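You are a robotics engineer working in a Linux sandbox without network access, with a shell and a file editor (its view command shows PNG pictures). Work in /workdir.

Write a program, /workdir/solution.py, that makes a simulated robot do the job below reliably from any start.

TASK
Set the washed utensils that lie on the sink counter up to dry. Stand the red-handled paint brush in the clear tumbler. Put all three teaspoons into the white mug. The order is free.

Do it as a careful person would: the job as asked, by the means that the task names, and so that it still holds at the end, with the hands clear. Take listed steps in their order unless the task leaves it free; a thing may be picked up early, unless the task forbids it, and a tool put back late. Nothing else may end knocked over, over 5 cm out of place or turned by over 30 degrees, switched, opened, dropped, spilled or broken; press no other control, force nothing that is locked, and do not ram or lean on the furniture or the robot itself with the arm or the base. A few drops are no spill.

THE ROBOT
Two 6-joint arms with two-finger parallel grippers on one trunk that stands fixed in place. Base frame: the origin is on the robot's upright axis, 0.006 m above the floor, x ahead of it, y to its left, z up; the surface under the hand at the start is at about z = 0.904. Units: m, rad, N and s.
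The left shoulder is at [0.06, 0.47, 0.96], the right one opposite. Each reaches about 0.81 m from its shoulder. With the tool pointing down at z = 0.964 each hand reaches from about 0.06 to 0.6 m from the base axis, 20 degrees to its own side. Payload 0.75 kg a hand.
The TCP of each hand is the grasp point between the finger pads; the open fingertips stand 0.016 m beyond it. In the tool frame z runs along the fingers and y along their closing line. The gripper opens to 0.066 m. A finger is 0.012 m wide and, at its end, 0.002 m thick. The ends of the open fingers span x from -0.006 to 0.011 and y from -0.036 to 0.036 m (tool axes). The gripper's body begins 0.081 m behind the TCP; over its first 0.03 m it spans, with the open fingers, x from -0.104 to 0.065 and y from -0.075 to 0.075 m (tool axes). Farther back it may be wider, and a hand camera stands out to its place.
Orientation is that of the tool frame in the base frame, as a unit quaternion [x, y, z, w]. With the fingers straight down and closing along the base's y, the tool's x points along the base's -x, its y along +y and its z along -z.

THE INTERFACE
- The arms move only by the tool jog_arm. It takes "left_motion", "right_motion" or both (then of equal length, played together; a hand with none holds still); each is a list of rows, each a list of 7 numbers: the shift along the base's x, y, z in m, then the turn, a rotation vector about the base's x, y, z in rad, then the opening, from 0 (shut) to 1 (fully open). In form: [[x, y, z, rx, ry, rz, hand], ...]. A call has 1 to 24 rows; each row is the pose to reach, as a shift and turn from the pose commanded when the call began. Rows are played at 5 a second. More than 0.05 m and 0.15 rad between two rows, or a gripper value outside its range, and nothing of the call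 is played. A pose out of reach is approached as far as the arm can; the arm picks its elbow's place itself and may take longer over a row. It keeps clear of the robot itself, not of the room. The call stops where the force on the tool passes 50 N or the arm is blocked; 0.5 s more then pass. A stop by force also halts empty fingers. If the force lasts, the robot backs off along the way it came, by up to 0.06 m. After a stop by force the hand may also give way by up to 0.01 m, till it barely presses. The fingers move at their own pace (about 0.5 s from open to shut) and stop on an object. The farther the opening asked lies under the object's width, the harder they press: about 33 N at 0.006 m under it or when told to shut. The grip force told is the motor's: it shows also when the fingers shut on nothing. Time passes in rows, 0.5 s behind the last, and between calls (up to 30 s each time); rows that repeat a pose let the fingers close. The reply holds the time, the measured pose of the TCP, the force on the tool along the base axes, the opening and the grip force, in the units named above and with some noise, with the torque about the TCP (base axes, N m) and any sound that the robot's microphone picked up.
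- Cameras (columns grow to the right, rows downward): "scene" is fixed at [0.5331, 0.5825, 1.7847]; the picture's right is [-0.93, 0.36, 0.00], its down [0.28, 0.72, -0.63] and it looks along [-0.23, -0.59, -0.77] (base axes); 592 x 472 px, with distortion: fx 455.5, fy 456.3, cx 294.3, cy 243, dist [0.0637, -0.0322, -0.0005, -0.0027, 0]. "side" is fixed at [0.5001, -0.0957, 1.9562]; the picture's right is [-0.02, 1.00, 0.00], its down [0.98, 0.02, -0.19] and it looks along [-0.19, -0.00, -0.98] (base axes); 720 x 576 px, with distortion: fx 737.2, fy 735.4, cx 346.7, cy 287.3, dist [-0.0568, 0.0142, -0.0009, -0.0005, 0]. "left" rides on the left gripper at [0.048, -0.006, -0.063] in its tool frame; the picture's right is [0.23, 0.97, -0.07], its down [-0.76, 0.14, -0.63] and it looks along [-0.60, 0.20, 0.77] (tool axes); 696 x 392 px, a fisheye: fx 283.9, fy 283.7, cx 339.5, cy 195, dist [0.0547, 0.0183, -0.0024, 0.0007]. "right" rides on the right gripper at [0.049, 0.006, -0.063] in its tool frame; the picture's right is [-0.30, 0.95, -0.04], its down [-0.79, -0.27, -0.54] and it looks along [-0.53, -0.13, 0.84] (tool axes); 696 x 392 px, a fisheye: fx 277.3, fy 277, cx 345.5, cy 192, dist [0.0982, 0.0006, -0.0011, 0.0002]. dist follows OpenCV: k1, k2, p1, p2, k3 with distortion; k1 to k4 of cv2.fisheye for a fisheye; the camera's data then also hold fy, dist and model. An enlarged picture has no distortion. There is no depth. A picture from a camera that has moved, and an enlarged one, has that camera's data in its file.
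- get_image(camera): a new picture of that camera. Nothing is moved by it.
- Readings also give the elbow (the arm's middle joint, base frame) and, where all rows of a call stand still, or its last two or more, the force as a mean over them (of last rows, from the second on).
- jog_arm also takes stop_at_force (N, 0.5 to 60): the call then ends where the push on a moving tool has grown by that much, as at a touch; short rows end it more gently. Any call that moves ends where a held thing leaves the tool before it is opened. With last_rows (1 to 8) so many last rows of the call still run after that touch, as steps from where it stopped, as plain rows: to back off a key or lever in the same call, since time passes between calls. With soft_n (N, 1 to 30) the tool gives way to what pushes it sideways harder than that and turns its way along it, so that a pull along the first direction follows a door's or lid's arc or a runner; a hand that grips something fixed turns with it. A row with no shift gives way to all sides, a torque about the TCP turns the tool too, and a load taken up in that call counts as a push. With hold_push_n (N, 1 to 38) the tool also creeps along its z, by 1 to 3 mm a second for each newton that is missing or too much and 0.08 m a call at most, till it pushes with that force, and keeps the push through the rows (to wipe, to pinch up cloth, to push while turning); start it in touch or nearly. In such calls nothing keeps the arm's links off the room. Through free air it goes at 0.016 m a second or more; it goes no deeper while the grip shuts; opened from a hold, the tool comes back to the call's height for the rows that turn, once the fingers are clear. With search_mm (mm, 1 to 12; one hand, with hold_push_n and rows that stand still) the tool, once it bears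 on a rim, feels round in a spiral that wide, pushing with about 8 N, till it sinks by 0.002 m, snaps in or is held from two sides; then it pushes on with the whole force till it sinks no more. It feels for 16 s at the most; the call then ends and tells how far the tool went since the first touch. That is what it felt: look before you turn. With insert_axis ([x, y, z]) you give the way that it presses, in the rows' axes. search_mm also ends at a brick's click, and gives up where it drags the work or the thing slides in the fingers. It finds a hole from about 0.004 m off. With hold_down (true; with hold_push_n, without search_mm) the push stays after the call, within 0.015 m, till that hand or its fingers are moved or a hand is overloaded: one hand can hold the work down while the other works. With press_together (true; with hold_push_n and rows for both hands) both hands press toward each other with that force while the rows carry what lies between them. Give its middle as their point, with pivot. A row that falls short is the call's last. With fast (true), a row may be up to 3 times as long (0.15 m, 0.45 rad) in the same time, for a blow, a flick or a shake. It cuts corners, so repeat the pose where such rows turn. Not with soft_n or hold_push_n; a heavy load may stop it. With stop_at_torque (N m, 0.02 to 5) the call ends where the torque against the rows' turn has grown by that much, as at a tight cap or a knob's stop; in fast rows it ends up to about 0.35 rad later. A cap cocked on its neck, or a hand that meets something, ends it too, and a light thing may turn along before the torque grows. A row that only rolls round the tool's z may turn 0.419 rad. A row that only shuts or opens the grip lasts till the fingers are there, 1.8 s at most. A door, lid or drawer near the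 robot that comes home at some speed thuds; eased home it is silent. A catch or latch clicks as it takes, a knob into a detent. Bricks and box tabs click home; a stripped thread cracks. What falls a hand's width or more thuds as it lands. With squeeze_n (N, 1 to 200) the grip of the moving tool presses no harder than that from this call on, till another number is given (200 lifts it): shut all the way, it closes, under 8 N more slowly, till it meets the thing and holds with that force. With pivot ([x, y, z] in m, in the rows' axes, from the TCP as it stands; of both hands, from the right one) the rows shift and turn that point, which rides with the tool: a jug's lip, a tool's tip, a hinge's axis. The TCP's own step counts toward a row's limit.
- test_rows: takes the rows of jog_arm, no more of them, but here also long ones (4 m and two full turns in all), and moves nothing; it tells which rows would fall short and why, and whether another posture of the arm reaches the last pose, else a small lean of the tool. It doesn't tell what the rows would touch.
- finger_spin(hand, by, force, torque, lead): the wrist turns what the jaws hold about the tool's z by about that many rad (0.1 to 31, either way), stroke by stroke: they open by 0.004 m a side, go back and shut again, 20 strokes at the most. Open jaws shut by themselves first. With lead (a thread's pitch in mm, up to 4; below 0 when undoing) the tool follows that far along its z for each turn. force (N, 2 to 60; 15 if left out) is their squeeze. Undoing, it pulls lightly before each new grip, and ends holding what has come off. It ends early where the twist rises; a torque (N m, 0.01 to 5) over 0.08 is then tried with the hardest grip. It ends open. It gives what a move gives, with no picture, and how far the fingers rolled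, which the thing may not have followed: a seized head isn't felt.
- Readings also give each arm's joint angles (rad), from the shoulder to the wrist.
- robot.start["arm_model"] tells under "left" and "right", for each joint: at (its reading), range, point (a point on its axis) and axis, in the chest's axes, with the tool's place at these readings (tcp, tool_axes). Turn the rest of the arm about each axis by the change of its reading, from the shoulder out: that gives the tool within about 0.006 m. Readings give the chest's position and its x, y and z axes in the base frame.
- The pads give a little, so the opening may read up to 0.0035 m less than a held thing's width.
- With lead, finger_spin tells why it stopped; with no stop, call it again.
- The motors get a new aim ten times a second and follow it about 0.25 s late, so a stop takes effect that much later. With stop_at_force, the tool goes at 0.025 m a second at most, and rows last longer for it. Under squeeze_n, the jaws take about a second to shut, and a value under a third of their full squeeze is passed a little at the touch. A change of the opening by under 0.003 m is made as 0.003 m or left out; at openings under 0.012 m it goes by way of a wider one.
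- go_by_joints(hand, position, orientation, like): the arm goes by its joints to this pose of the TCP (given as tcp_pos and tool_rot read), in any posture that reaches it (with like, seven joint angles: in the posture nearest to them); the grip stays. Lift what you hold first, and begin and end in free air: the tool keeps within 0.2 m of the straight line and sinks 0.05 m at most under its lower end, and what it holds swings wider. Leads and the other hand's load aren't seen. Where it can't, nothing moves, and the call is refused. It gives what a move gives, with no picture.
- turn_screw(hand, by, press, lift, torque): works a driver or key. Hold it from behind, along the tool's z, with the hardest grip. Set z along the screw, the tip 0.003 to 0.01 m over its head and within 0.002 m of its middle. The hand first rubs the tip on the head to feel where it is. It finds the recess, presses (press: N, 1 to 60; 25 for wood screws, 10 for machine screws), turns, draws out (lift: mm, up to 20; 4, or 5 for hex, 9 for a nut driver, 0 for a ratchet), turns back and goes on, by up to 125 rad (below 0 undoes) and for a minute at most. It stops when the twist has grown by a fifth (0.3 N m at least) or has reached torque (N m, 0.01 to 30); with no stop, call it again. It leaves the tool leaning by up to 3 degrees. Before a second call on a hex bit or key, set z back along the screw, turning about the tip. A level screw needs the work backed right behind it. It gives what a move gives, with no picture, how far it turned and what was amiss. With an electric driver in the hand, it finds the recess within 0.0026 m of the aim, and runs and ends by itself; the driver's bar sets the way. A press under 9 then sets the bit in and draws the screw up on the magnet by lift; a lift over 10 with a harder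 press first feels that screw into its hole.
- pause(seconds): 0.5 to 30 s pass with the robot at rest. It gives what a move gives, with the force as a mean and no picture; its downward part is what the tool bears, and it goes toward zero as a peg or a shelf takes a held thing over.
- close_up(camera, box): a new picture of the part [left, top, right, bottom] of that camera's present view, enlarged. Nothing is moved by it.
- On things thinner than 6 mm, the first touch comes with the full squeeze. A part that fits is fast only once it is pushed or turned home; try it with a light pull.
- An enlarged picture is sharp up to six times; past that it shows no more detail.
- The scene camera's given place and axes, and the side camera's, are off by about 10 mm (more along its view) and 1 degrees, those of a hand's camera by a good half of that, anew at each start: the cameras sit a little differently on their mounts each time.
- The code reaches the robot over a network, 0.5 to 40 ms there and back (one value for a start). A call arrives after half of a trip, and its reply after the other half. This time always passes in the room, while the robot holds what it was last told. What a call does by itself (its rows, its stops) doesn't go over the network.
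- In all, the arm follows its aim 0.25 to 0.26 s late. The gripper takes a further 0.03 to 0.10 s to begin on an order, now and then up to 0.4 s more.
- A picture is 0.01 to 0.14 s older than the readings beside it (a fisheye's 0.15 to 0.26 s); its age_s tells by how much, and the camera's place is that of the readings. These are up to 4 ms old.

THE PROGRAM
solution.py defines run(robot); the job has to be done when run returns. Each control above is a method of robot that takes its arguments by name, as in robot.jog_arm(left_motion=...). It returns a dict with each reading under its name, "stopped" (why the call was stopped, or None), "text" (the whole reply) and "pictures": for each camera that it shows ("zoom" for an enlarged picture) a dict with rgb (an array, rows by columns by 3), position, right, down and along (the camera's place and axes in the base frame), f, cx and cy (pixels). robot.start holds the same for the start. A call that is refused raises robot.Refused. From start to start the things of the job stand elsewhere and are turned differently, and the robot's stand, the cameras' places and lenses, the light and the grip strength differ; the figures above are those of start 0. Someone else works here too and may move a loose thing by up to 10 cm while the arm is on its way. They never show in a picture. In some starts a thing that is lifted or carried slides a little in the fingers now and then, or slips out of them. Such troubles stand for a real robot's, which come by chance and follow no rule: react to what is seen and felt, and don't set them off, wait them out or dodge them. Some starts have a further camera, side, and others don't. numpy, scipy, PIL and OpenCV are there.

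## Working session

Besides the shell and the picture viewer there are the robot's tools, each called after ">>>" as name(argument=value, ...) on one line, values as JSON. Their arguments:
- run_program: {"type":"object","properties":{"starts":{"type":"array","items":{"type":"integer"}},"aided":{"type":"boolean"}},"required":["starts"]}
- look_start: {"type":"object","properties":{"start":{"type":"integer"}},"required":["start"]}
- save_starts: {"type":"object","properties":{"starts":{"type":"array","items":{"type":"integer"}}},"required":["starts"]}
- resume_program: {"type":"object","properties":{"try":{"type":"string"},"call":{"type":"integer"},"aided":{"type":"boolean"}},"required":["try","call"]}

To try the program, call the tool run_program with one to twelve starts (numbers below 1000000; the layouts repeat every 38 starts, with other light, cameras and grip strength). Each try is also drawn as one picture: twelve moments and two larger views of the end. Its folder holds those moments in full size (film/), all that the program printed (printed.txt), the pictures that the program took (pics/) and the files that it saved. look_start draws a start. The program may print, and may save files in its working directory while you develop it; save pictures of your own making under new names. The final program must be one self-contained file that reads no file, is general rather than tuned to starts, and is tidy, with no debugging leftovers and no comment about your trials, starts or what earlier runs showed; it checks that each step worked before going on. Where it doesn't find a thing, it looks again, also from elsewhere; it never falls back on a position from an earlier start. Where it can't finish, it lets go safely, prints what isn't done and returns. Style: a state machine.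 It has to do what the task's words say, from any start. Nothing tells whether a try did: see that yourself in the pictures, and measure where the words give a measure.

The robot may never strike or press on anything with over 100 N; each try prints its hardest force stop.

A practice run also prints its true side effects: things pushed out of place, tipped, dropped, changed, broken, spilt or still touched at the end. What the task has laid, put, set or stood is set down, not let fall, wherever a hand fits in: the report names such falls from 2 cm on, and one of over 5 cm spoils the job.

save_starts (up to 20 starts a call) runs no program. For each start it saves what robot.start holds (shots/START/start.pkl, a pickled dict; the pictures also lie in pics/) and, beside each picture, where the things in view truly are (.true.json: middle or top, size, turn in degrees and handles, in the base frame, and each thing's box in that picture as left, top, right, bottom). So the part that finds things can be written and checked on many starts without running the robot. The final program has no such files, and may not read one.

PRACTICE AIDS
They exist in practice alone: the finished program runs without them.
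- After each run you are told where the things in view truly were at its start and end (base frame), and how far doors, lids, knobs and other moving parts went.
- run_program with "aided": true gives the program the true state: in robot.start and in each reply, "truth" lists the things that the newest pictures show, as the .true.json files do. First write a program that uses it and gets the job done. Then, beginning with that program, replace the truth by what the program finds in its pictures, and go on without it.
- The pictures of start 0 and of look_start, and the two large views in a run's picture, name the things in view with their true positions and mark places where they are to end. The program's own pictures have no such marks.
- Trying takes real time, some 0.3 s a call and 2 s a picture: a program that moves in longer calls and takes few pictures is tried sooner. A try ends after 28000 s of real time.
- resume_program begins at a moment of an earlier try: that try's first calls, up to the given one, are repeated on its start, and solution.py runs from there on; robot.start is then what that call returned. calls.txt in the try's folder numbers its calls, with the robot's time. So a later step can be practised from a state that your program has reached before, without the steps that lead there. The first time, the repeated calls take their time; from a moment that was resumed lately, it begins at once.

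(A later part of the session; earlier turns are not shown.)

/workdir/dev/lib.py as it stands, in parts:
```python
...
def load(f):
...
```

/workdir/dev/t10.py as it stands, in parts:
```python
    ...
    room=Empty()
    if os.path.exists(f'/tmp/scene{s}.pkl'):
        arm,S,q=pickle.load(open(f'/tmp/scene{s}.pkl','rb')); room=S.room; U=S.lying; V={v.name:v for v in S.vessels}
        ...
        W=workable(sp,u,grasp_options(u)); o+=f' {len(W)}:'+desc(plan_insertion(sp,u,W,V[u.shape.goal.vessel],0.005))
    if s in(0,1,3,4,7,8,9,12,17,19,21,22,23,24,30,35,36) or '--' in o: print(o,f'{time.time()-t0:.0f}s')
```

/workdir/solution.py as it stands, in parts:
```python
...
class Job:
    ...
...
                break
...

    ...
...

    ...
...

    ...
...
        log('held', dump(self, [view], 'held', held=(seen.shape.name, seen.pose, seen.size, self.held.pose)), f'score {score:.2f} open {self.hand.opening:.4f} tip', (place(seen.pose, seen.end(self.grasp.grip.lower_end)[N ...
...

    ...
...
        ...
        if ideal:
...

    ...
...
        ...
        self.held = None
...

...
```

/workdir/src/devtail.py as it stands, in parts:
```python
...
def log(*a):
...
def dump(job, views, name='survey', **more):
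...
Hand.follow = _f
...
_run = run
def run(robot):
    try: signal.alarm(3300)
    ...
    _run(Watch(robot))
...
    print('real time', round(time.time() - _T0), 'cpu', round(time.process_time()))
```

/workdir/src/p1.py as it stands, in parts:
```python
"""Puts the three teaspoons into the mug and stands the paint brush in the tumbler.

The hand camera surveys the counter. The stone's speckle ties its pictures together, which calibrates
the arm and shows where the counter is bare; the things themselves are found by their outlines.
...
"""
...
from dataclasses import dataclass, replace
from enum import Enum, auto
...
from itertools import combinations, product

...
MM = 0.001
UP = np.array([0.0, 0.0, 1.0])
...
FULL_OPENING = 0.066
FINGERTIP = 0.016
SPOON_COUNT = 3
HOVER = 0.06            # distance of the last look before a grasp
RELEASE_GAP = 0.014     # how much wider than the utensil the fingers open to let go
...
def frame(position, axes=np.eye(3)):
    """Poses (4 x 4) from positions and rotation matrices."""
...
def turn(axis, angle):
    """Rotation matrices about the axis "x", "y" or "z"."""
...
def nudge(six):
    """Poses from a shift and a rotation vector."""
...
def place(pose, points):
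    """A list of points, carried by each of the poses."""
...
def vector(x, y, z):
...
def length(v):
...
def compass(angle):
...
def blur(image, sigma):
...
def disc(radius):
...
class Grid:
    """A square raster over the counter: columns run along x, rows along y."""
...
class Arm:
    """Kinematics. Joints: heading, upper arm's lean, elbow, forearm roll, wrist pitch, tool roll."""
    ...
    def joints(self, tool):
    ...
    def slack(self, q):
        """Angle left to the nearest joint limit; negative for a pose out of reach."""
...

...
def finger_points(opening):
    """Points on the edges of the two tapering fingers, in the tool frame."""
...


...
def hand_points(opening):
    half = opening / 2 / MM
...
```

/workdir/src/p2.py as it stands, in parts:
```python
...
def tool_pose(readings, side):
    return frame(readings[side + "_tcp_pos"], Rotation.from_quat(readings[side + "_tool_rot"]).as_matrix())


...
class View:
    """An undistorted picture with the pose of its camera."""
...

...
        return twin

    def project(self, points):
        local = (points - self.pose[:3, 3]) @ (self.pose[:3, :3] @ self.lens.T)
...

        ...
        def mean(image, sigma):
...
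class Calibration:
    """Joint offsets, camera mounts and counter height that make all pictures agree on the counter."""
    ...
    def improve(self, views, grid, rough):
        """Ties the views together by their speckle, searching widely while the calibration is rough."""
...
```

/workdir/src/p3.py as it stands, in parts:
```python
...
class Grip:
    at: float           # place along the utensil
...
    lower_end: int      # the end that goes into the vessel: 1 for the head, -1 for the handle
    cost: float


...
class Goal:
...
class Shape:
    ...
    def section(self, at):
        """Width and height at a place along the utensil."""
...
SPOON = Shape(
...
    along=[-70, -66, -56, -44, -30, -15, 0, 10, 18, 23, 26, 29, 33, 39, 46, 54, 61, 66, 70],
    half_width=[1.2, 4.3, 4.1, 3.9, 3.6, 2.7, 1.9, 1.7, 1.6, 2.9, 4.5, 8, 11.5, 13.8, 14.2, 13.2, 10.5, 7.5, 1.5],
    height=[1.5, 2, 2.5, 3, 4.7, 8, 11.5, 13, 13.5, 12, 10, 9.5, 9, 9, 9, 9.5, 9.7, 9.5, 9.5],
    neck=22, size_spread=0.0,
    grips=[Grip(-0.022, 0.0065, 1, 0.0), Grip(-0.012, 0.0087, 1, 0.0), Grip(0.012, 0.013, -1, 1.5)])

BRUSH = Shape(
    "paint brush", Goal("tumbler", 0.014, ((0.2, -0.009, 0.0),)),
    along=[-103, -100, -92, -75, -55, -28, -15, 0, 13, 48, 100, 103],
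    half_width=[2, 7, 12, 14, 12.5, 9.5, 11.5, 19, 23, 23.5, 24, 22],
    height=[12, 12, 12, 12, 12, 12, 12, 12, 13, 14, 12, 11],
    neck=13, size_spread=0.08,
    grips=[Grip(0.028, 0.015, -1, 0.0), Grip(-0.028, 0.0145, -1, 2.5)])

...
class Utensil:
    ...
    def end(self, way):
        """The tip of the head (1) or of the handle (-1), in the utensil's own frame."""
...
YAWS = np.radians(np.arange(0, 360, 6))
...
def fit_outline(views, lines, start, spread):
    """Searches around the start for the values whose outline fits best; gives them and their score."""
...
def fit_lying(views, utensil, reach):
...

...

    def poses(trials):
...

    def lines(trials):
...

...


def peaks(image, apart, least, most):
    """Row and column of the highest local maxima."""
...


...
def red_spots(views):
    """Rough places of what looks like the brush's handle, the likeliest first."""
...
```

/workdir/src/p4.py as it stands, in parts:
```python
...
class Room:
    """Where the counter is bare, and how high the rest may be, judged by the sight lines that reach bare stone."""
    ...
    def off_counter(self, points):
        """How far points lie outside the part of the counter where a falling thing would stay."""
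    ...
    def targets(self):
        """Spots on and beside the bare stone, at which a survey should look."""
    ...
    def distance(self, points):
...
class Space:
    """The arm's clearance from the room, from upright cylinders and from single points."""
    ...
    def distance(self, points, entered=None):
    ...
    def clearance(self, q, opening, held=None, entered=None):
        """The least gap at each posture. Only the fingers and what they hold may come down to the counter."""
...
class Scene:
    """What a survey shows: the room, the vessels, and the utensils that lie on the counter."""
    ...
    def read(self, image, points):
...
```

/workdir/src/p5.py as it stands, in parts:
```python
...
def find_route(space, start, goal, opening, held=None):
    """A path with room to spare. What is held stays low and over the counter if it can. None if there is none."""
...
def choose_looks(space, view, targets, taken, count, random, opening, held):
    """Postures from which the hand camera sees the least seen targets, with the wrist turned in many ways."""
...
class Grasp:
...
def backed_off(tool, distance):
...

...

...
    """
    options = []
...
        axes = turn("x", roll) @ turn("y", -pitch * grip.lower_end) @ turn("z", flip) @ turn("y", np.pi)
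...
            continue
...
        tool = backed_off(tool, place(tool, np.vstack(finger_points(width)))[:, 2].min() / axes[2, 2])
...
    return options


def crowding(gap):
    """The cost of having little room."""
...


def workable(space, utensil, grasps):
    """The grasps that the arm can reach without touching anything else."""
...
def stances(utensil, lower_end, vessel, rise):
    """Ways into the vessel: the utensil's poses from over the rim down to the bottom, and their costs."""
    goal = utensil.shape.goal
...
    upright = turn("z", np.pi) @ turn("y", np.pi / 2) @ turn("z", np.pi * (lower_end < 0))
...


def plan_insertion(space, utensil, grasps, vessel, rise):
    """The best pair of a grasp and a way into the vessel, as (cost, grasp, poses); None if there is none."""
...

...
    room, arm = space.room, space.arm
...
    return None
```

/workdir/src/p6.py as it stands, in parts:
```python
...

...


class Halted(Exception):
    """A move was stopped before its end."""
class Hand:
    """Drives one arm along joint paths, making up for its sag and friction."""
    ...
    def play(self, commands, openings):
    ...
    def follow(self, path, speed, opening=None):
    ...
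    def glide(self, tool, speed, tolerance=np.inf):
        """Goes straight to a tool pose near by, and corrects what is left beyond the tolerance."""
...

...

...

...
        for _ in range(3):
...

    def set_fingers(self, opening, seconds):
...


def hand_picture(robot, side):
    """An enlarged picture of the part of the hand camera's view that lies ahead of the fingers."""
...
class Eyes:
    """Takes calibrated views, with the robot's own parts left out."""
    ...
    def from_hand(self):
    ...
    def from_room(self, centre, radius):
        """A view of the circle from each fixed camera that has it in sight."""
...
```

```bash
cd /workdir/src && python3 - <<'EOF'
s=open('p3.py').read()
s=s.replace("""    at: float           # place along the utensil
""","""    at: float           # place along the utensil
    top: float          # how high the utensil is there
""")
s=s.replace("[Grip(-0.022, 1, 0.0), Grip(-0.012, 1, 0.3), Grip(0.012, -1, 1.5)]","[Grip(-0.022, 0.0065, 1, 0.0), Grip(-0.012, 0.0087, 1, 0.0), Grip(0.012, 0.013, -1, 1.5)]")
s=s.replace("[Grip(0.028, -1, 0.0), Grip(-0.028, -1, 1.5)]","[Grip(0.028, 0.015, -1, 0.0), Grip(-0.028, 0.0145, -1, 2.5)]")
s=s.replace('''"teaspoon", Goal("mug", 0.007, ((0.45, 0.02, 0.0), (0.3, 0.018, 0.3), (0.12, 0.016, 1.0), (-0.1, 0.012, 2.0))),''',
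'''"teaspoon", Goal("mug", 0.007, ((0.45, 0.02, 0.0), (0.3, 0.02, 0.3), (0.15, 0.02, 0.9), (0.03, 0.02, 2.5),
                                    (-0.25, -0.005, 6.0))),''')
open('p3.py','w').write(s)

s=open('p5.py').read()
s=s[:s.index("def grasp_options")]+'''def grasp_options(utensil, for_vessel):
    """Grasps across the utensil with the fingertips down on the counter.

    For the vessel the hand should lean toward the end that goes in, with that end in the camera's sight.
    """
    options = []
    for grip, pitch, roll, flip in product(utensil.shape.grips, np.radians(range(-40, 41, 10)),
                                           np.radians(range(-42, 43, 7)), (0, np.pi)):
        at, top, width = utensil.size * np.array([grip.at, grip.top, utensil.shape.section(grip.at)[0]])
        axes = turn("x", roll) @ turn("y", -pitch * grip.lower_end) @ turn("z", flip) @ turn("y", np.pi)
        if for_vessel and (axes[0, 0] * grip.lower_end < 0 or pitch < -0.2 or abs(roll) > 0.4):
            continue
        tool = frame([at, 0, max(top - width / 4, top / 2)], axes) @ frame([-0.003, 0, 0])
        tool = backed_off(tool, place(tool, np.vstack(finger_points(width)))[:, 2].min() / axes[2, 2])
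        bite = FINGERTIP - place(np.linalg.inv(tool), vector(at, [-width / 2, width / 2], top))[:, 2].max()
        if bite > 0.0005:
            fitness = grip.cost + ((pitch - 0.3) / 0.4) ** 2 if for_vessel else (pitch / 0.6) ** 2
            options.append(Grasp(tool, grip, width, fitness + (roll / 0.25) ** 2 + 0.008 / bite))
    return options


'''+s[s.index("def crowding"):]
s=s[:s.index("    goal = utensil.shape.goal\n")]+'''    goal = utensil.shape.goal
    options = product(YAWS[::2], np.radians(range(-40, 41, 20)), (0, 0.2, 0.4), goal.stances)
    way, spin, swing, lean, offset, cost = np.transpose([(*angles, *stance) for *angles, stance in options])[..., None]
    above = np.linspace(1, 0, 5)
    upright = turn("z", np.pi) @ turn("y", np.pi / 2) @ turn("z", np.pi * (lower_end < 0))
    axes = turn("z", way) @ turn("y", lean - swing * above) @ turn("z", spin) @ upright
    heights = np.linspace(vessel.height + 0.018, goal.floor + rise, len(above))
    tips = vessel.centre + heights[:, None] * UP - (offset * (1 - 0.6 * above))[..., None] * compass(way)
    return frame(tips, axes) @ frame(-utensil.end(lower_end)), (cost + (spin / 0.5) ** 2 + swing)[:, 0]


'''+s[s.index("def plan_insertion"):]
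s=s[:s.index("def plan_set_down")]+'''def plan_set_down(space, held, grasp, regrasp, here):
    """A tool pose that lays the held utensil on bare counter, if it can be, where the regrasp is possible."""
    room, arm = space.room, space.arm
    spots = room.fine.points()[::10, ::10][cv2.erode(room.bare.astype(np.uint8), disc(4))[::10, ::10] > 0]
    poses = frame(spots[:, None], turn("z", YAWS[::4])).reshape(-1, 4, 4)
    q = arm.joints(poses[:, None] @ [grasp.tool, backed_off(grasp.tool, HOVER)])
    poses, q = poses[arm.slack(q).min(1) > 0.03], q[arm.slack(q).min(1) > 0.03]
    gaps = space.distance(place(poses, held.shape.points[::4] * held.size)).min(1)
    costs = (np.abs(length(poses[:, :3, 3] - arm.shoulder) - 0.48) + 3 * room.off_counter(poses[:, :3, 3])
             + 0.05 * length(q[:, 0] - here) + 5 * np.maximum(0.035 - gaps, 0))
    order = [i for i in np.argsort(costs) if gaps[i] > 0.015][:1500]
    for wanted, i in product(([regrasp] if regrasp else [], []), order):
        again = workable(space, replace(held, pose=poses[i]), wanted)
        if len(again) == len(wanted) and all(later.cost < regrasp.cost + 0.1 for later in again):
            if space.clearance(q[i], grasp.opening).min() > 0.012:
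                return poses[i] @ grasp.tool
    return None
'''
open('p5.py','w').write(s)

s=open('p3.py').read()
s=s.replace('''def peaks(''','''def fit_held(view, tool, held):
    """The utensil as it now sits in the fingers: it may have slid, pivoted or rolled between the pads."""
    pads = frame([0.003, 0, FINGERTIP - 0.005], held.pose[:3, :3])

    def poses(trials):
        return pads @ nudge(trials) @ np.linalg.inv(pads) @ held.pose

    def lines(trials):
        return place(tool @ poses(trials), held.shape.points * held.size)

    rough, _ = fit_outline([view.softened()], lines, np.zeros(6), [0.012, 0.001, 0.002, 0.2, 0.3, 0.03])
    best, score = fit_outline([view], lines, rough, [0.002, 0.001, 0.001, 0.1, 0.05, 0.02])
    return replace(held, pose=poses(best)), score


def peaks(''')
open('p3.py','w').write(s)
s=open('p2.py').read()
s=s.replace('''    def project(self''','''    def softened(self):
        """The same view with wider edges, for a search from farther off."""
        twin = copy(self)
        twin.edges = blur(self.edges, 3.0)
        return twin

    def project(self''')
open('p2.py','w').write(s)
s=open('p1.py').read()
s=s.replace("from dataclasses import","from copy import copy\nfrom dataclasses import").replace("from itertools","from functools import lru_cache\nfrom itertools")
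s=s.replace("def finger_points","@lru_cache(maxsize=64)\ndef finger_points").replace("def hand_points","@lru_cache(maxsize=64)\ndef hand_points")
open('p1.py','w').write(s)
s=open('p6.py').read()
s=s.replace('''    def set_fingers(self, opening, seconds):
        ramp = np.linspace(self.opening, opening, int(seconds / self.ROW_TIME) + 1)[1:]
        self.play(np.tile(self.command, (len(ramp) + 1, 1)), np.r_[ramp, opening])
''','''    def tip_height(self, tool):
        return place(tool, np.vstack(finger_points(self.opening)))[:, 2].min()

    def touch_down(self, tool):
        """Brings the hand to a pose on the counter, so that the fingertips just rest there."""
        tool = frame(-self.tip_height(tool) * UP) @ tool
        self.glide(backed_off(tool, 0.028), SLOW)
        self.glide(backed_off(tool, 0.012), SLOW, 0.005)
        self.glide(tool, CREEP)
        self.rest_fingertips()

    def rest_fingertips(self):
        for _ in range(3):
            height = self.tip_height(self.tool)
            if height > 0.0007:
                self.glide(frame(-(height + 0.0005) * UP) @ self.tool, CREEP)

    def set_fingers(self, opening, seconds):
        ramp = np.linspace(self.asked_opening, opening, int(seconds / self.ROW_TIME) + 1)[1:]
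        self.play(np.tile(self.command, (len(ramp) + 2, 1)), np.r_[ramp, opening, opening])
''')
s=s.replace('''class Halted''','''FAST, CARRYING, SLOW, CREEP = 0.2, 0.12, 0.06, 0.025    # speeds of the TCP


class Halted''')
open('p6.py','w').write(s)
EOF
cat > p7.py <<'EOF'


# ---------------------------------------------------------------- the job

class State(Enum):
    LOCATE = auto()     # find the work and choose the arm
    SURVEY = auto()     # look the counter over from several places
    CHOOSE = auto()     # take stock, and plan for the next utensil
    APPROACH = auto()   # go over it and see that it is still there
    GRASP = auto()      # take it, lift it and see that it came along
    CARRY = auto()      # bring it over its vessel
    INSERT = auto()     # lower it to the bottom, looking on the way
    RELEASE = auto()    # let go and draw back
    SET_DOWN = auto()   # lay it on the counter, for a better grasp or to give up
    RECOVER = auto()    # get clear after a stopped move
    FINISH = auto()


class Job:
    MOST_STEPS = 150
    MOST_TRIES_AT_A_SPOT = 4
    MOST_IDLE_SURVEYS = 3

    def __init__(self, robot):
        self.robot, self.random = robot, np.random.default_rng(0)
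        self.fixed_cameras = [name for name in ("scene", "side") if name in robot.start["pictures"]]
        self.spots = None
        self.arm = self.calibration = self.hand = self.eyes = self.home = self.centre = self.scene = None
        self.target = self.held = self.grasp = self.regrasp = self.way_in = None
        self.placed, self.tried, self.idle_surveys = [], [], 0

    def run(self):
        state = State.LOCATE
        for _ in range(self.MOST_STEPS):
            state = self.step(state)
            if state is State.FINISH:
                break
        if self.held:
            self.step(State.SET_DOWN)
        self.step(State.FINISH)
        print("Not done: " + "; ".join(self.left_to_do()) if self.left_to_do() else "Done.")

    def step(self, state):
        try:
            return getattr(self, "do_" + state.name.lower())()
        except (Halted, self.robot.Refused):
            return State.RECOVER

    # ---- what is known

    def count_placed(self, shape):
        return sum(utensil.shape is shape for utensil in self.placed)

    def left_to_do(self):
        missing = [(shape, count - self.count_placed(shape)) for shape, count in ((SPOON, SPOON_COUNT), (BRUSH, 1))]
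        return [f"{count} x {shape.name} not in the {shape.goal.vessel}" for shape, count in missing if count > 0]

    def space(self, without=None):
        scene = self.scene
        points = [utensil.points for utensil in scene.lying if utensil is not without]
        for name, relative in [("mug", scene.mug_handle)] + [(u.shape.goal.vessel, u.points) for u in self.placed]:
            if scene.vessel(name):
                points.append(scene.vessel(name).centre + relative)
        return Space(self.arm, scene.room, scene.vessels, points)

    def insertion(self, utensil, grasps):
        """Spoons that are already in the mug take up room at its bottom."""
        rise = 0.003 + 0.005 * self.count_placed(utensil.shape)
        return plan_insertion(self.space(utensil), utensil, grasps, self.scene.vessel(utensil.shape.goal.vessel), rise)

    def travel(self, space, goal):
        path = find_route(space, self.hand.q, goal, self.hand.opening, self.held)
        if path is not None:
            self.hand.follow(path, CARRYING if self.held else FAST)
        return path is not None

    def check_held(self, view):
        """Updates the held utensil's place in the fingers, or finds it gone."""
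        seen, score = fit_held(view, self.hand.tool, self.held)
        log('held', dump(self, [view], 'held', held=(seen.shape.name, seen.pose, seen.size, self.held.pose)), f'score {score:.2f} open {self.hand.opening:.4f} tip', (place(seen.pose, seen.end(self.grasp.grip.lower_end)[None]) - place(self.held.pose, seen.end(self.grasp.grip.lower_end)[None]))[0] * 1e3)
        self.held = seen if score > 0.35 or self.hand.opening > 0.002 else None
        return self.held is not None

    # ---- the states

    def do_locate(self):
        start = self.robot.start
        if self.spots is None:
            self.spots = red_spots([View(name, start["pictures"][name]) for name in self.fixed_cameras]
                                   + [View(side, hand_picture(self.robot, side)) for side in ("left", "right")])
        if not self.spots:
            return State.FINISH
        self.centre, self.scene = self.spots.pop(0), None
        self.arm = Arm(start, min(("left", "right"), key=lambda side: length(self.centre - start[side + "_tcp_pos"])))
        self.calibration = Calibration(start, self.arm, self.fixed_cameras)
        self.hand = Hand(self.robot, self.arm, self.calibration)
        self.eyes, self.home = Eyes(self.robot, self.hand), self.hand.q
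        return State.SURVEY

    def do_survey(self):
        first = self.scene is None
        if not self.held and self.hand.asked_opening < FULL_OPENING:
            self.hand.set_fingers(FULL_OPENING, 0.2)
        views = self.eyes.from_room(self.centre, 0.42 if first else 0.33) + [self.eyes.from_hand()]
        taken, space = [self.hand.q], None if first else self.space()
        for count in (0, 5, 5) if first else (7,):
            for q in choose_looks(space, views[-1], taken, count, self.random, self.hand.opening, self.held):
                if self.travel(space, q):
                    views.append(self.eyes.from_hand())
                    taken.append(self.hand.q)
            grid = Grid(self.centre, 0.5, 1.25 * MM)
            self.calibration.improve(views, grid, first)
            space = Space(self.arm, Room(views, grid, self.arm.shoulder), [])
            self.centre = space.room.targets().mean(0)
        self.scene = Scene(views, space.room, SPOON_COUNT - self.count_placed(SPOON))
        log('survey', dump(self, views), [(u.shape.name, u.pose[:2, 3]) for u in self.scene.lying], [(v.name, v.rim) for v in self.scene.vessels], self.calibration.values[:10])
        return State.CARRY if self.held else State.CHOOSE

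    def do_choose(self):
        for shape in (SPOON, BRUSH):
            if not self.scene.vessel(shape.goal.vessel):
                continue
            plans = [plan for utensil in self.scene.lying if utensil.shape is shape for plan in self.plans_for(utensil)]
            log('plans', [(round(p[0], 1), p[1].pose[:2, 3], desc(p[2]), p[3] and desc(p[3])) for p in plans])
            if plans:
                _, self.target, self.grasp, self.regrasp = min(plans, key=lambda plan: plan[0])
                self.tried.append(self.target.pose[:3, 3])
                return State.APPROACH
        self.idle_surveys += 1
        return State.SURVEY if self.left_to_do() and self.idle_surveys <= self.MOST_IDLE_SURVEYS else State.FINISH

    def plans_for(self, utensil):
        """Plans as (cost, utensil, grasp, regrasp): straight into the vessel, or by way of a better place."""
        tries = sum(length(utensil.pose[:3, 3] - spot) < 0.02 for spot in self.tried)
        options = grasp_options(utensil, True)
        ideal = self.insertion(utensil, options) if tries < self.MOST_TRIES_AT_A_SPOT else None
        if ideal:
            space = self.space(utensil)
            direct = self.insertion(utensil, workable(space, utensil, options))
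            if direct:
                yield direct[0] + 5 * tries, utensil, direct[1], None
            moves = workable(space, utensil, grasp_options(utensil, False))
            if moves:
                move = min(moves, key=lambda grasp: grasp.cost)
                yield ideal[0] + move.cost + 2.0 + 5 * tries, utensil, move, ideal[1]

    def do_approach(self):
        hover = backed_off(self.target.pose @ self.grasp.tool, HOVER)
        self.hand.set_fingers(self.grasp.opening, 0.2)
        if not self.travel(self.space(), self.arm.joints(hover)):
            return State.SURVEY
        view = self.eyes.from_hand()
        seen, score = fit_lying([view], self.target, 0.006)
        log('hover', dump(self, [view], 'hover', lying=(seen.shape.name, seen.pose, seen.size), rims=[v.rim for v in self.scene.vessels]), f'score {score:.2f}', (seen.pose - self.target.pose)[:3, 3] * 1e3)
        if score < 0.3:
            return State.SURVEY
        self.target.pose = seen.pose
        return State.GRASP

    def do_grasp(self):
        hand, tool = self.hand, self.target.pose @ self.grasp.tool
        hand.touch_down(tool)
        hand.set_fingers(self.grasp.width + 0.007, 0.4)
        hand.rest_fingertips()
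        hand.set_fingers(0.0, 0.6)
        log('shut', hand.opening, 'tip', hand.tip_height(hand.tool), 'off', (np.linalg.inv(tool) @ hand.tool)[:3, 3] * 1e3)
        self.scene.lying.remove(self.target)
        self.held = replace(self.target, pose=np.linalg.inv(self.grasp.tool))
        hand.glide(backed_off(tool, 0.035), SLOW)
        if not self.check_held(self.eyes.from_hand()):
            return State.RECOVER
        return State.SET_DOWN if self.regrasp else State.CARRY

    def do_carry(self):
        if not self.scene.vessel(self.held.shape.goal.vessel):
            return State.SET_DOWN
        plan = self.insertion(self.held, [replace(self.grasp, tool=np.linalg.inv(self.held.pose))])
        log('carry', plan and (plan[0], plan[2][-1][:3, 0]))
        if not plan or not self.travel(self.space(), self.arm.joints(plan[2][0] @ plan[1].tool)):
            return State.SET_DOWN
        self.way_in = plan[2]
        return State.INSERT

    def do_insert(self):
        vessel = self.scene.vessel(self.held.shape.goal.vessel)
        for pose in (*self.way_in[[1, 3, 4]], None):
            views = [self.eyes.from_hand()] + self.eyes.from_room(vessel.rim[:3], 0.14)
            if not self.check_held(views[0]):
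                return State.RECOVER
            log('rim', dump(self, views, 'rim', rim=vessel.rim, held=(self.held.shape.name, self.held.pose, self.held.size)), [((x - vessel.rim)[:2] * 1e3, round(s, 2)) for x, s in [fit_outline([v], rim_lines, vessel.rim, [0.004, 0.004, 0, 0.001]) for v in views]])
            if pose is not None:
                self.hand.glide(pose @ np.linalg.inv(self.held.pose), SLOW, 0.004)
        return State.RELEASE

    def do_release(self):
        hand, held = self.hand, self.held
        foot = self.scene.vessel(held.shape.goal.vessel).centre
        hand.set_fingers(self.grasp.width + RELEASE_GAP, 1.0)
        self.placed.append(replace(held, pose=frame(-foot) @ hand.tool @ held.pose))
        self.held = None
        log('released', dump(self, [self.eyes.from_hand()], 'released'))
        hand.glide(frame(0.015 * UP) @ backed_off(hand.tool, 0.075), SLOW)
        return State.SURVEY

    def do_set_down(self):
        hand, space = self.hand, self.space()
        tool = plan_set_down(space, self.held, self.grasp, self.regrasp, hand.q)
        if tool is not None and self.travel(space, self.arm.joints(backed_off(tool, 0.035))):
            hand.touch_down(tool)
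        hand.set_fingers(self.grasp.width + RELEASE_GAP, 0.6)
        self.held = None
        hand.glide(backed_off(hand.tool, HOVER), SLOW)
        return State.SURVEY

    def do_recover(self):
        hand = self.hand
        hand.glide(backed_off(hand.tool, 0.03), SLOW)
        if self.held:
            self.check_held(self.eyes.from_hand())
        return State.SURVEY

    def do_finish(self):
        if self.scene:
            self.travel(self.space(), self.home)
        return State.FINISH


def run(robot):
    Job(robot).run()
EOF
python3 - <<'EOF'
s=open('/workdir/src/devtail.py').read()
s=s.replace("_run = run\n",'''def desc(g):
    z = g.tool[:3, 2]
    return f"{g.grip.at*1e3:.0f},{np.degrees(np.arcsin(z[0]*g.grip.lower_end)):.0f},{np.degrees(np.arctan2(z[1],-z[2])):.0f}"
_step = Job.step; _SEQ = []
def _s(self, state):
    log('STATE', state.name, self.robot.n); _SEQ.append(state.name[:3].lower())
    return _step(self, state)
Job.step = _s
_run = run
''')
s=s.replace("    print('real time'","    print(' '.join(_SEQ).replace('sur cho app gra car ins rel', 'IN').replace('sur cho app gra set', 'MOVE'))\n    print('real time'")
open('/workdir/src/devtail.py','w').write(s)
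EOF
sed -i 's/MOST_STEPS = 150/MOST_STEPS = 60/' p7.py; ./build.sh dev; cd ../dev; cat > t11.py <<'EOF'
from lib import *
import lib
def desc(g):
    z = g.tool[:3, 2]
    return f"{g.grip.at*1e3:.0f},{np.degrees(np.arcsin(z[0]*g.grip.lower_end)):.0f},{np.degrees(np.arctan2(z[1],-z[2])):.0f}"
lib.log=lambda *a:None; lib.desc=desc
class R: start={'pictures':{}}
for s in sys.argv[1:]:
    j=Job(R); j.arm,j.scene,q=pickle.load(open(f'/tmp/scene{s}.pkl','rb')); o=s; t0=time.time()
    for u in j.scene.lying: u.shape=SPOON if u.shape.name=='teaspoon' else BRUSH
    for it in range(9):
        if j.do_choose() is not State.APPROACH: break
        u,g=j.target,j.grasp; o+=f' | {u.shape.name[0]}({desc(g)})'
        def go(T,op,held):
            global q,o
            q1=j.arm.joints(T); p=find_route(j.space(),q,q1,op,held); q=q1
            if p is None: o+=' NOROUTE'
        go(backed_off(u.pose@g.tool,HOVER),g.opening,None)
        j.scene.lying.remove(u); held=replace(u,pose=np.linalg.inv(g.tool)); q=j.arm.joints(backed_off(u.pose@g.tool,0.035))
        if j.regrasp:
            T=plan_set_down(j.space(),held,g,j.regrasp,q); go(backed_off(T,0.035),g.width,held); u.pose=T@held.pose; j.scene.lying.append(u); o+=f' move'
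        else:
            c,_,P=j.insertion(held,[g]); go(P[0]@g.tool,g.width,held); o+=f' in {c:.1f}'
            q=j.arm.joints(frame(0.015*UP)@backed_off(P[-1]@g.tool,0.075))
    print(o,'LEFT',len(j.scene.lying),f'{time.time()-t0:.0f}s')
EOF
(timeout 500 python3 t11.py 1 3 7 8 12 16 > /tmp/o2 2>&1 &); timeout 500 python3 t11.py 19 21 22 23 26 36; sleep 15; cat /tmp/o2
```

```text
1374 ../solution.py
19 | t(12,10,0) move | t(-22,20,0) in 3.2 | t(12,20,7) move | t(-22,20,-7) in 5.5 | t(12,-0,-14) move | t(-22,20,0) in 3.2 | p(28,20,0) in 0.8 LEFT 0 36s
21 | t(-22,30,0) in 3.3 | t(12,10,0) move | t(-22,30,0) in 2.5 | t(12,-20,-14) move | t(-22,30,0) in 2.5 | p(28,20,0) in 0.7 LEFT 0 33s
22 | t(-12,30,0) in 2.5 | t(12,40,0) in 4.1 | t(12,40,7) in 5.2 | p(28,10,0) in 0.9 LEFT 0 20s
23 | t(12,10,0) move | t(-12,30,0) in 2.5 | t(12,20,7) move | t(-12,30,0) in 2.5 | t(12,-10,21) move | t(-12,30,0) in 2.5 | p(28,10,0) in 1.0 LEFT 0 41s
26 | t(-22,20,7) in 4.4 | t(12,-0,0) move | t(-22,30,0) in 2.8 | t(12,-10,-14) move | t(-22,30,0) in 2.8 | p(28,20,0) in 0.8 LEFT 0 28s
36 | t(-22,30,0) in 2.5 | t(-22,30,-7) in 3.6 | t(12,40,0) in 3.6 | p(28,-0,7) in 3.1 LEFT 0 23s
Traceback (most recent call last):
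  File "/workdir/dev/t11.py", line 21, in <module>
    T=plan_set_down(j.space(),held,g,j.regrasp,q); go(backed_off(T,0.035),g.width,held); u.pose=T@held.pose; j.scene.lying.append(u); o+=f' move'
                                                      ~~~~~~~~~~^^^^^^^^^
  File "<string>", line 870, in backed_off
ValueError: matmul: Input operand 0 does not have enough dimensions (has 0, gufunc core with signature (n?,k),(k,m?)->(n?,m?) requires 1)
```

```bash
cd /workdir && ls && wc -l src/* && cat src/build.sh && cat src/p1.py
```

```text
dev
pics
runs
shots
solution.py
src
start0
tab.py
tab.txt
tab2.py
    6 src/build.sh
   49 src/devtail.py
  192 src/p1.py
  165 src/p2.py
  216 src/p3.py
  207 src/p4.py
  185 src/p5.py
  130 src/p6.py
  229 src/p7.py
 1379 total
#!/bin/bash
# usage: build.sh [dev|noside|final]
cd /workdir/src
cat p[1-9].py > ../solution.py
if [ "$1" != final ]; then cat devtail.py >> ../solution.py; [ "$1" = noside ] && echo "NO_SIDE = True" >> ../solution.py || echo "NO_SIDE = False" >> ../solution.py; fi
python3 -c "import ast;ast.parse(open('/workdir/solution.py').read())" && wc -l ../solution.py
"""Puts the three teaspoons into the mug and stands the paint brush in the tumbler.

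The hand camera surveys the counter. The stone's speckle ties its pictures together, which calibrates
the arm and shows where the counter is bare; the things themselves are found by their outlines.
Places are given in the counter frame: the base frame, raised so that the counter top is z = 0.
"""
from copy import copy
from dataclasses import dataclass, replace
from enum import Enum, auto
from functools import lru_cache
from itertools import combinations, product

import cv2
import numpy as np
from scipy import ndimage, optimize
from scipy.spatial import cKDTree
from scipy.spatial.transform import Rotation

MM = 0.001
UP = np.array([0.0, 0.0, 1.0])
ROUGH_COUNTER_HEIGHT = 0.904
FULL_OPENING = 0.066
FINGERTIP = 0.016
SPOON_COUNT = 3
HOVER = 0.06            # distance of the last look before a grasp
RELEASE_GAP = 0.014     # how much wider than the utensil the fingers open to let go


# ---------------------------------------------------------------- geometry

def frame(position, axes=np.eye(3)):
    """Poses (4 x 4) from positions and rotation matrices."""
    position, axes = np.asarray(position, float), np.asarray(axes, float)
    pose = np.zeros(np.broadcast_shapes(position.shape[:-1], axes.shape[:-2]) + (4, 4))
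    pose[..., :3, :3], pose[..., :3, 3], pose[..., 3, 3] = axes, position, 1.0
    return pose


def turn(axis, angle):
    """Rotation matrices about the axis "x", "y" or "z"."""
    angle = np.asarray(angle, float)
    k = "xyz".index(axis)
    i, j = (k + 1) % 3, (k + 2) % 3
    axes = np.zeros(angle.shape + (3, 3))
    axes[..., k, k] = 1.0
    axes[..., i, i] = axes[..., j, j] = np.cos(angle)
    axes[..., j, i], axes[..., i, j] = np.sin(angle), -np.sin(angle)
    return axes


def nudge(six):
    """Poses from a shift and a rotation vector."""
    six = np.asarray(six, float)
    return frame(six[..., :3], Rotation.from_rotvec(six[..., 3:]).as_matrix())


def place(pose, points):
    """A list of points, carried by each of the poses."""
    return points @ np.swapaxes(pose[..., :3, :3], -1, -2) + pose[..., None, :3, 3]


def vector(x, y, z):
    return np.stack(np.broadcast_arrays(x, y, z), -1).astype(float)


def length(v):
    return np.linalg.norm(v, axis=-1)


def unit(v):
    return v / length(v)[..., None]


def compass(angle):
    return vector(np.cos(angle), np.sin(angle), 0.0)


def bearing(v):
    return np.arctan2(v[..., 1], v[..., 0])


def blur(image, sigma):
    return cv2.GaussianBlur(image, (0, 0), sigma)


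def disc(radius):
    return cv2.getStructuringElement(cv2.MORPH_ELLIPSE, (2 * radius + 1, 2 * radius + 1))


class Grid:
    """A square raster over the counter: columns run along x, rows along y."""

    def __init__(self, centre, half, cell):
        self.centre, self.half, self.cell = np.asarray(centre, float)[:2], half, cell
        self.size = int(round(2 * half / cell))
        self.origin = self.centre - half

    def coarser(self, factor):
        return Grid(self.centre, self.half, self.cell * factor)

    def cells(self, points):
        return (points[..., :2] - self.origin) / self.cell

    def points(self, cells=None):
        if cells is None:
            cells = np.stack(np.meshgrid(np.arange(self.size), np.arange(self.size)), -1)
        xy = self.origin + np.asarray(cells) * self.cell
        return vector(xy[..., 0], xy[..., 1], 0.0)


# ---------------------------------------------------------------- the robot's build

class Arm:
    """Kinematics. Joints: heading, upper arm's lean, elbow, forearm roll, wrist pitch, tool roll."""

    def __init__(self, start, side):
        model = start["arm_model"][side]
        points, limits = np.array(model["point"]), np.array(model["range"])
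        self.side = side
        self.counter_height = ROUGH_COUNTER_HEIGHT
        self.root = np.array(start["chest position"]) + points[1]
        self.upper, self.fore = length(points[3] - points[1]), length(points[5] - points[3])
        self.hand = length(np.array(model["tcp"]) - points[5])
        self.low = np.array([-2.0, -1.0, 0.33, limits[4, 0] + 0.5, 0.3, limits[6, 0] + 0.2])
        self.high = np.array([2.0, 1.35, 2.5, limits[4, 1] - 0.5, limits[5, 1] - 0.14, limits[6, 1] - 0.2])

    @property
    def shoulder(self):
        return self.root - self.counter_height * UP

    def from_base(self, pose):
        return frame(-self.counter_height * UP) @ pose

    def links(self, q):
        """Elbow, wrist and tool pose."""
        heading = turn("z", q[..., 0])
        elbow = self.shoulder + self.upper * (heading @ turn("y", q[..., 1]))[..., 2]
        forearm = heading @ turn("y", q[..., 1] + q[..., 2])
        wrist = elbow + self.fore * forearm[..., 2]
        axes = forearm @ turn("z", q[..., 3]) @ turn("y", q[..., 4]) @ turn("z", q[..., 5])
        return elbow, wrist, frame(wrist + self.hand * axes[..., 2], axes)

    def tool(self, q):
        return self.links(q)[2]

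    def joints(self, tool):
        wrist = tool[..., :3, 3] - self.hand * tool[..., :3, 2] - self.shoulder
        span = length(wrist)
        heading = np.arctan2(wrist[..., 1], wrist[..., 0])
        bend = np.arccos(np.clip((span**2 - self.upper**2 - self.fore**2) / (2 * self.upper * self.fore), -1, 1))
        lean = np.arccos(wrist[..., 2] / span)
        lean = lean - np.arctan2(self.fore * np.sin(bend), self.upper + self.fore * np.cos(bend))
        rest = np.swapaxes(turn("z", heading) @ turn("y", lean + bend), -1, -2) @ tool[..., :3, :3]
        twist = np.arctan2(rest[..., 1, 2], rest[..., 0, 2])
        pitch = np.arccos(np.clip(rest[..., 2, 2], -1, 1))
        roll = np.arctan2(rest[..., 2, 1], -rest[..., 2, 0])
        return np.stack([heading, lean, bend, twist, pitch, roll], -1)

    def slack(self, q):
        """Angle left to the nearest joint limit; negative for a pose out of reach."""
        return np.minimum(q - self.low, self.high - q).min(-1)


@lru_cache(maxsize=64)
def finger_points(opening):
    """Points on the edges of the two tapering fingers, in the tool frame."""
    back = np.linspace(0.0, 0.06, 13)
    edges = [vector(x, opening / 2 + y, FINGERTIP - back)
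             for x in (-0.002 - 0.123 * back, 0.008 + 0.266 * back) for y in (0.0, 0.003 + 0.32 * back)]
    return np.array([np.vstack(edges) * [1, sign, 1] for sign in (1, -1)])


def box_points(x, y, z):
    """Points on the faces of a box whose spans are given in mm."""
    ticks = [np.linspace(low, high, int((high - low) / 22) + 2) for low, high in (x, y, z)]
    points = np.array(list(product(*ticks)))
    return MM * points[((points == points.min(0)) | (points == points.max(0))).any(1)]


GRIPPER_BODY = np.vstack([
    box_points((-32, 32), (-75, 75), (-100, -72)),
    box_points((-115, -60), (-23, 23), (-145, -94)),
    box_points((40, 70), (-20, 20), (-88, -56)),
    box_points((-35, 35), (-35, 35), (-240, -115)),
])


@lru_cache(maxsize=64)
def hand_points(opening):
    half = opening / 2 / MM
    root = box_points((-15, 30), (half - 10, half + 40), (-81, -44))
    return np.vstack([*finger_points(opening), root, root * [1, -1, 1], GRIPPER_BODY])
```

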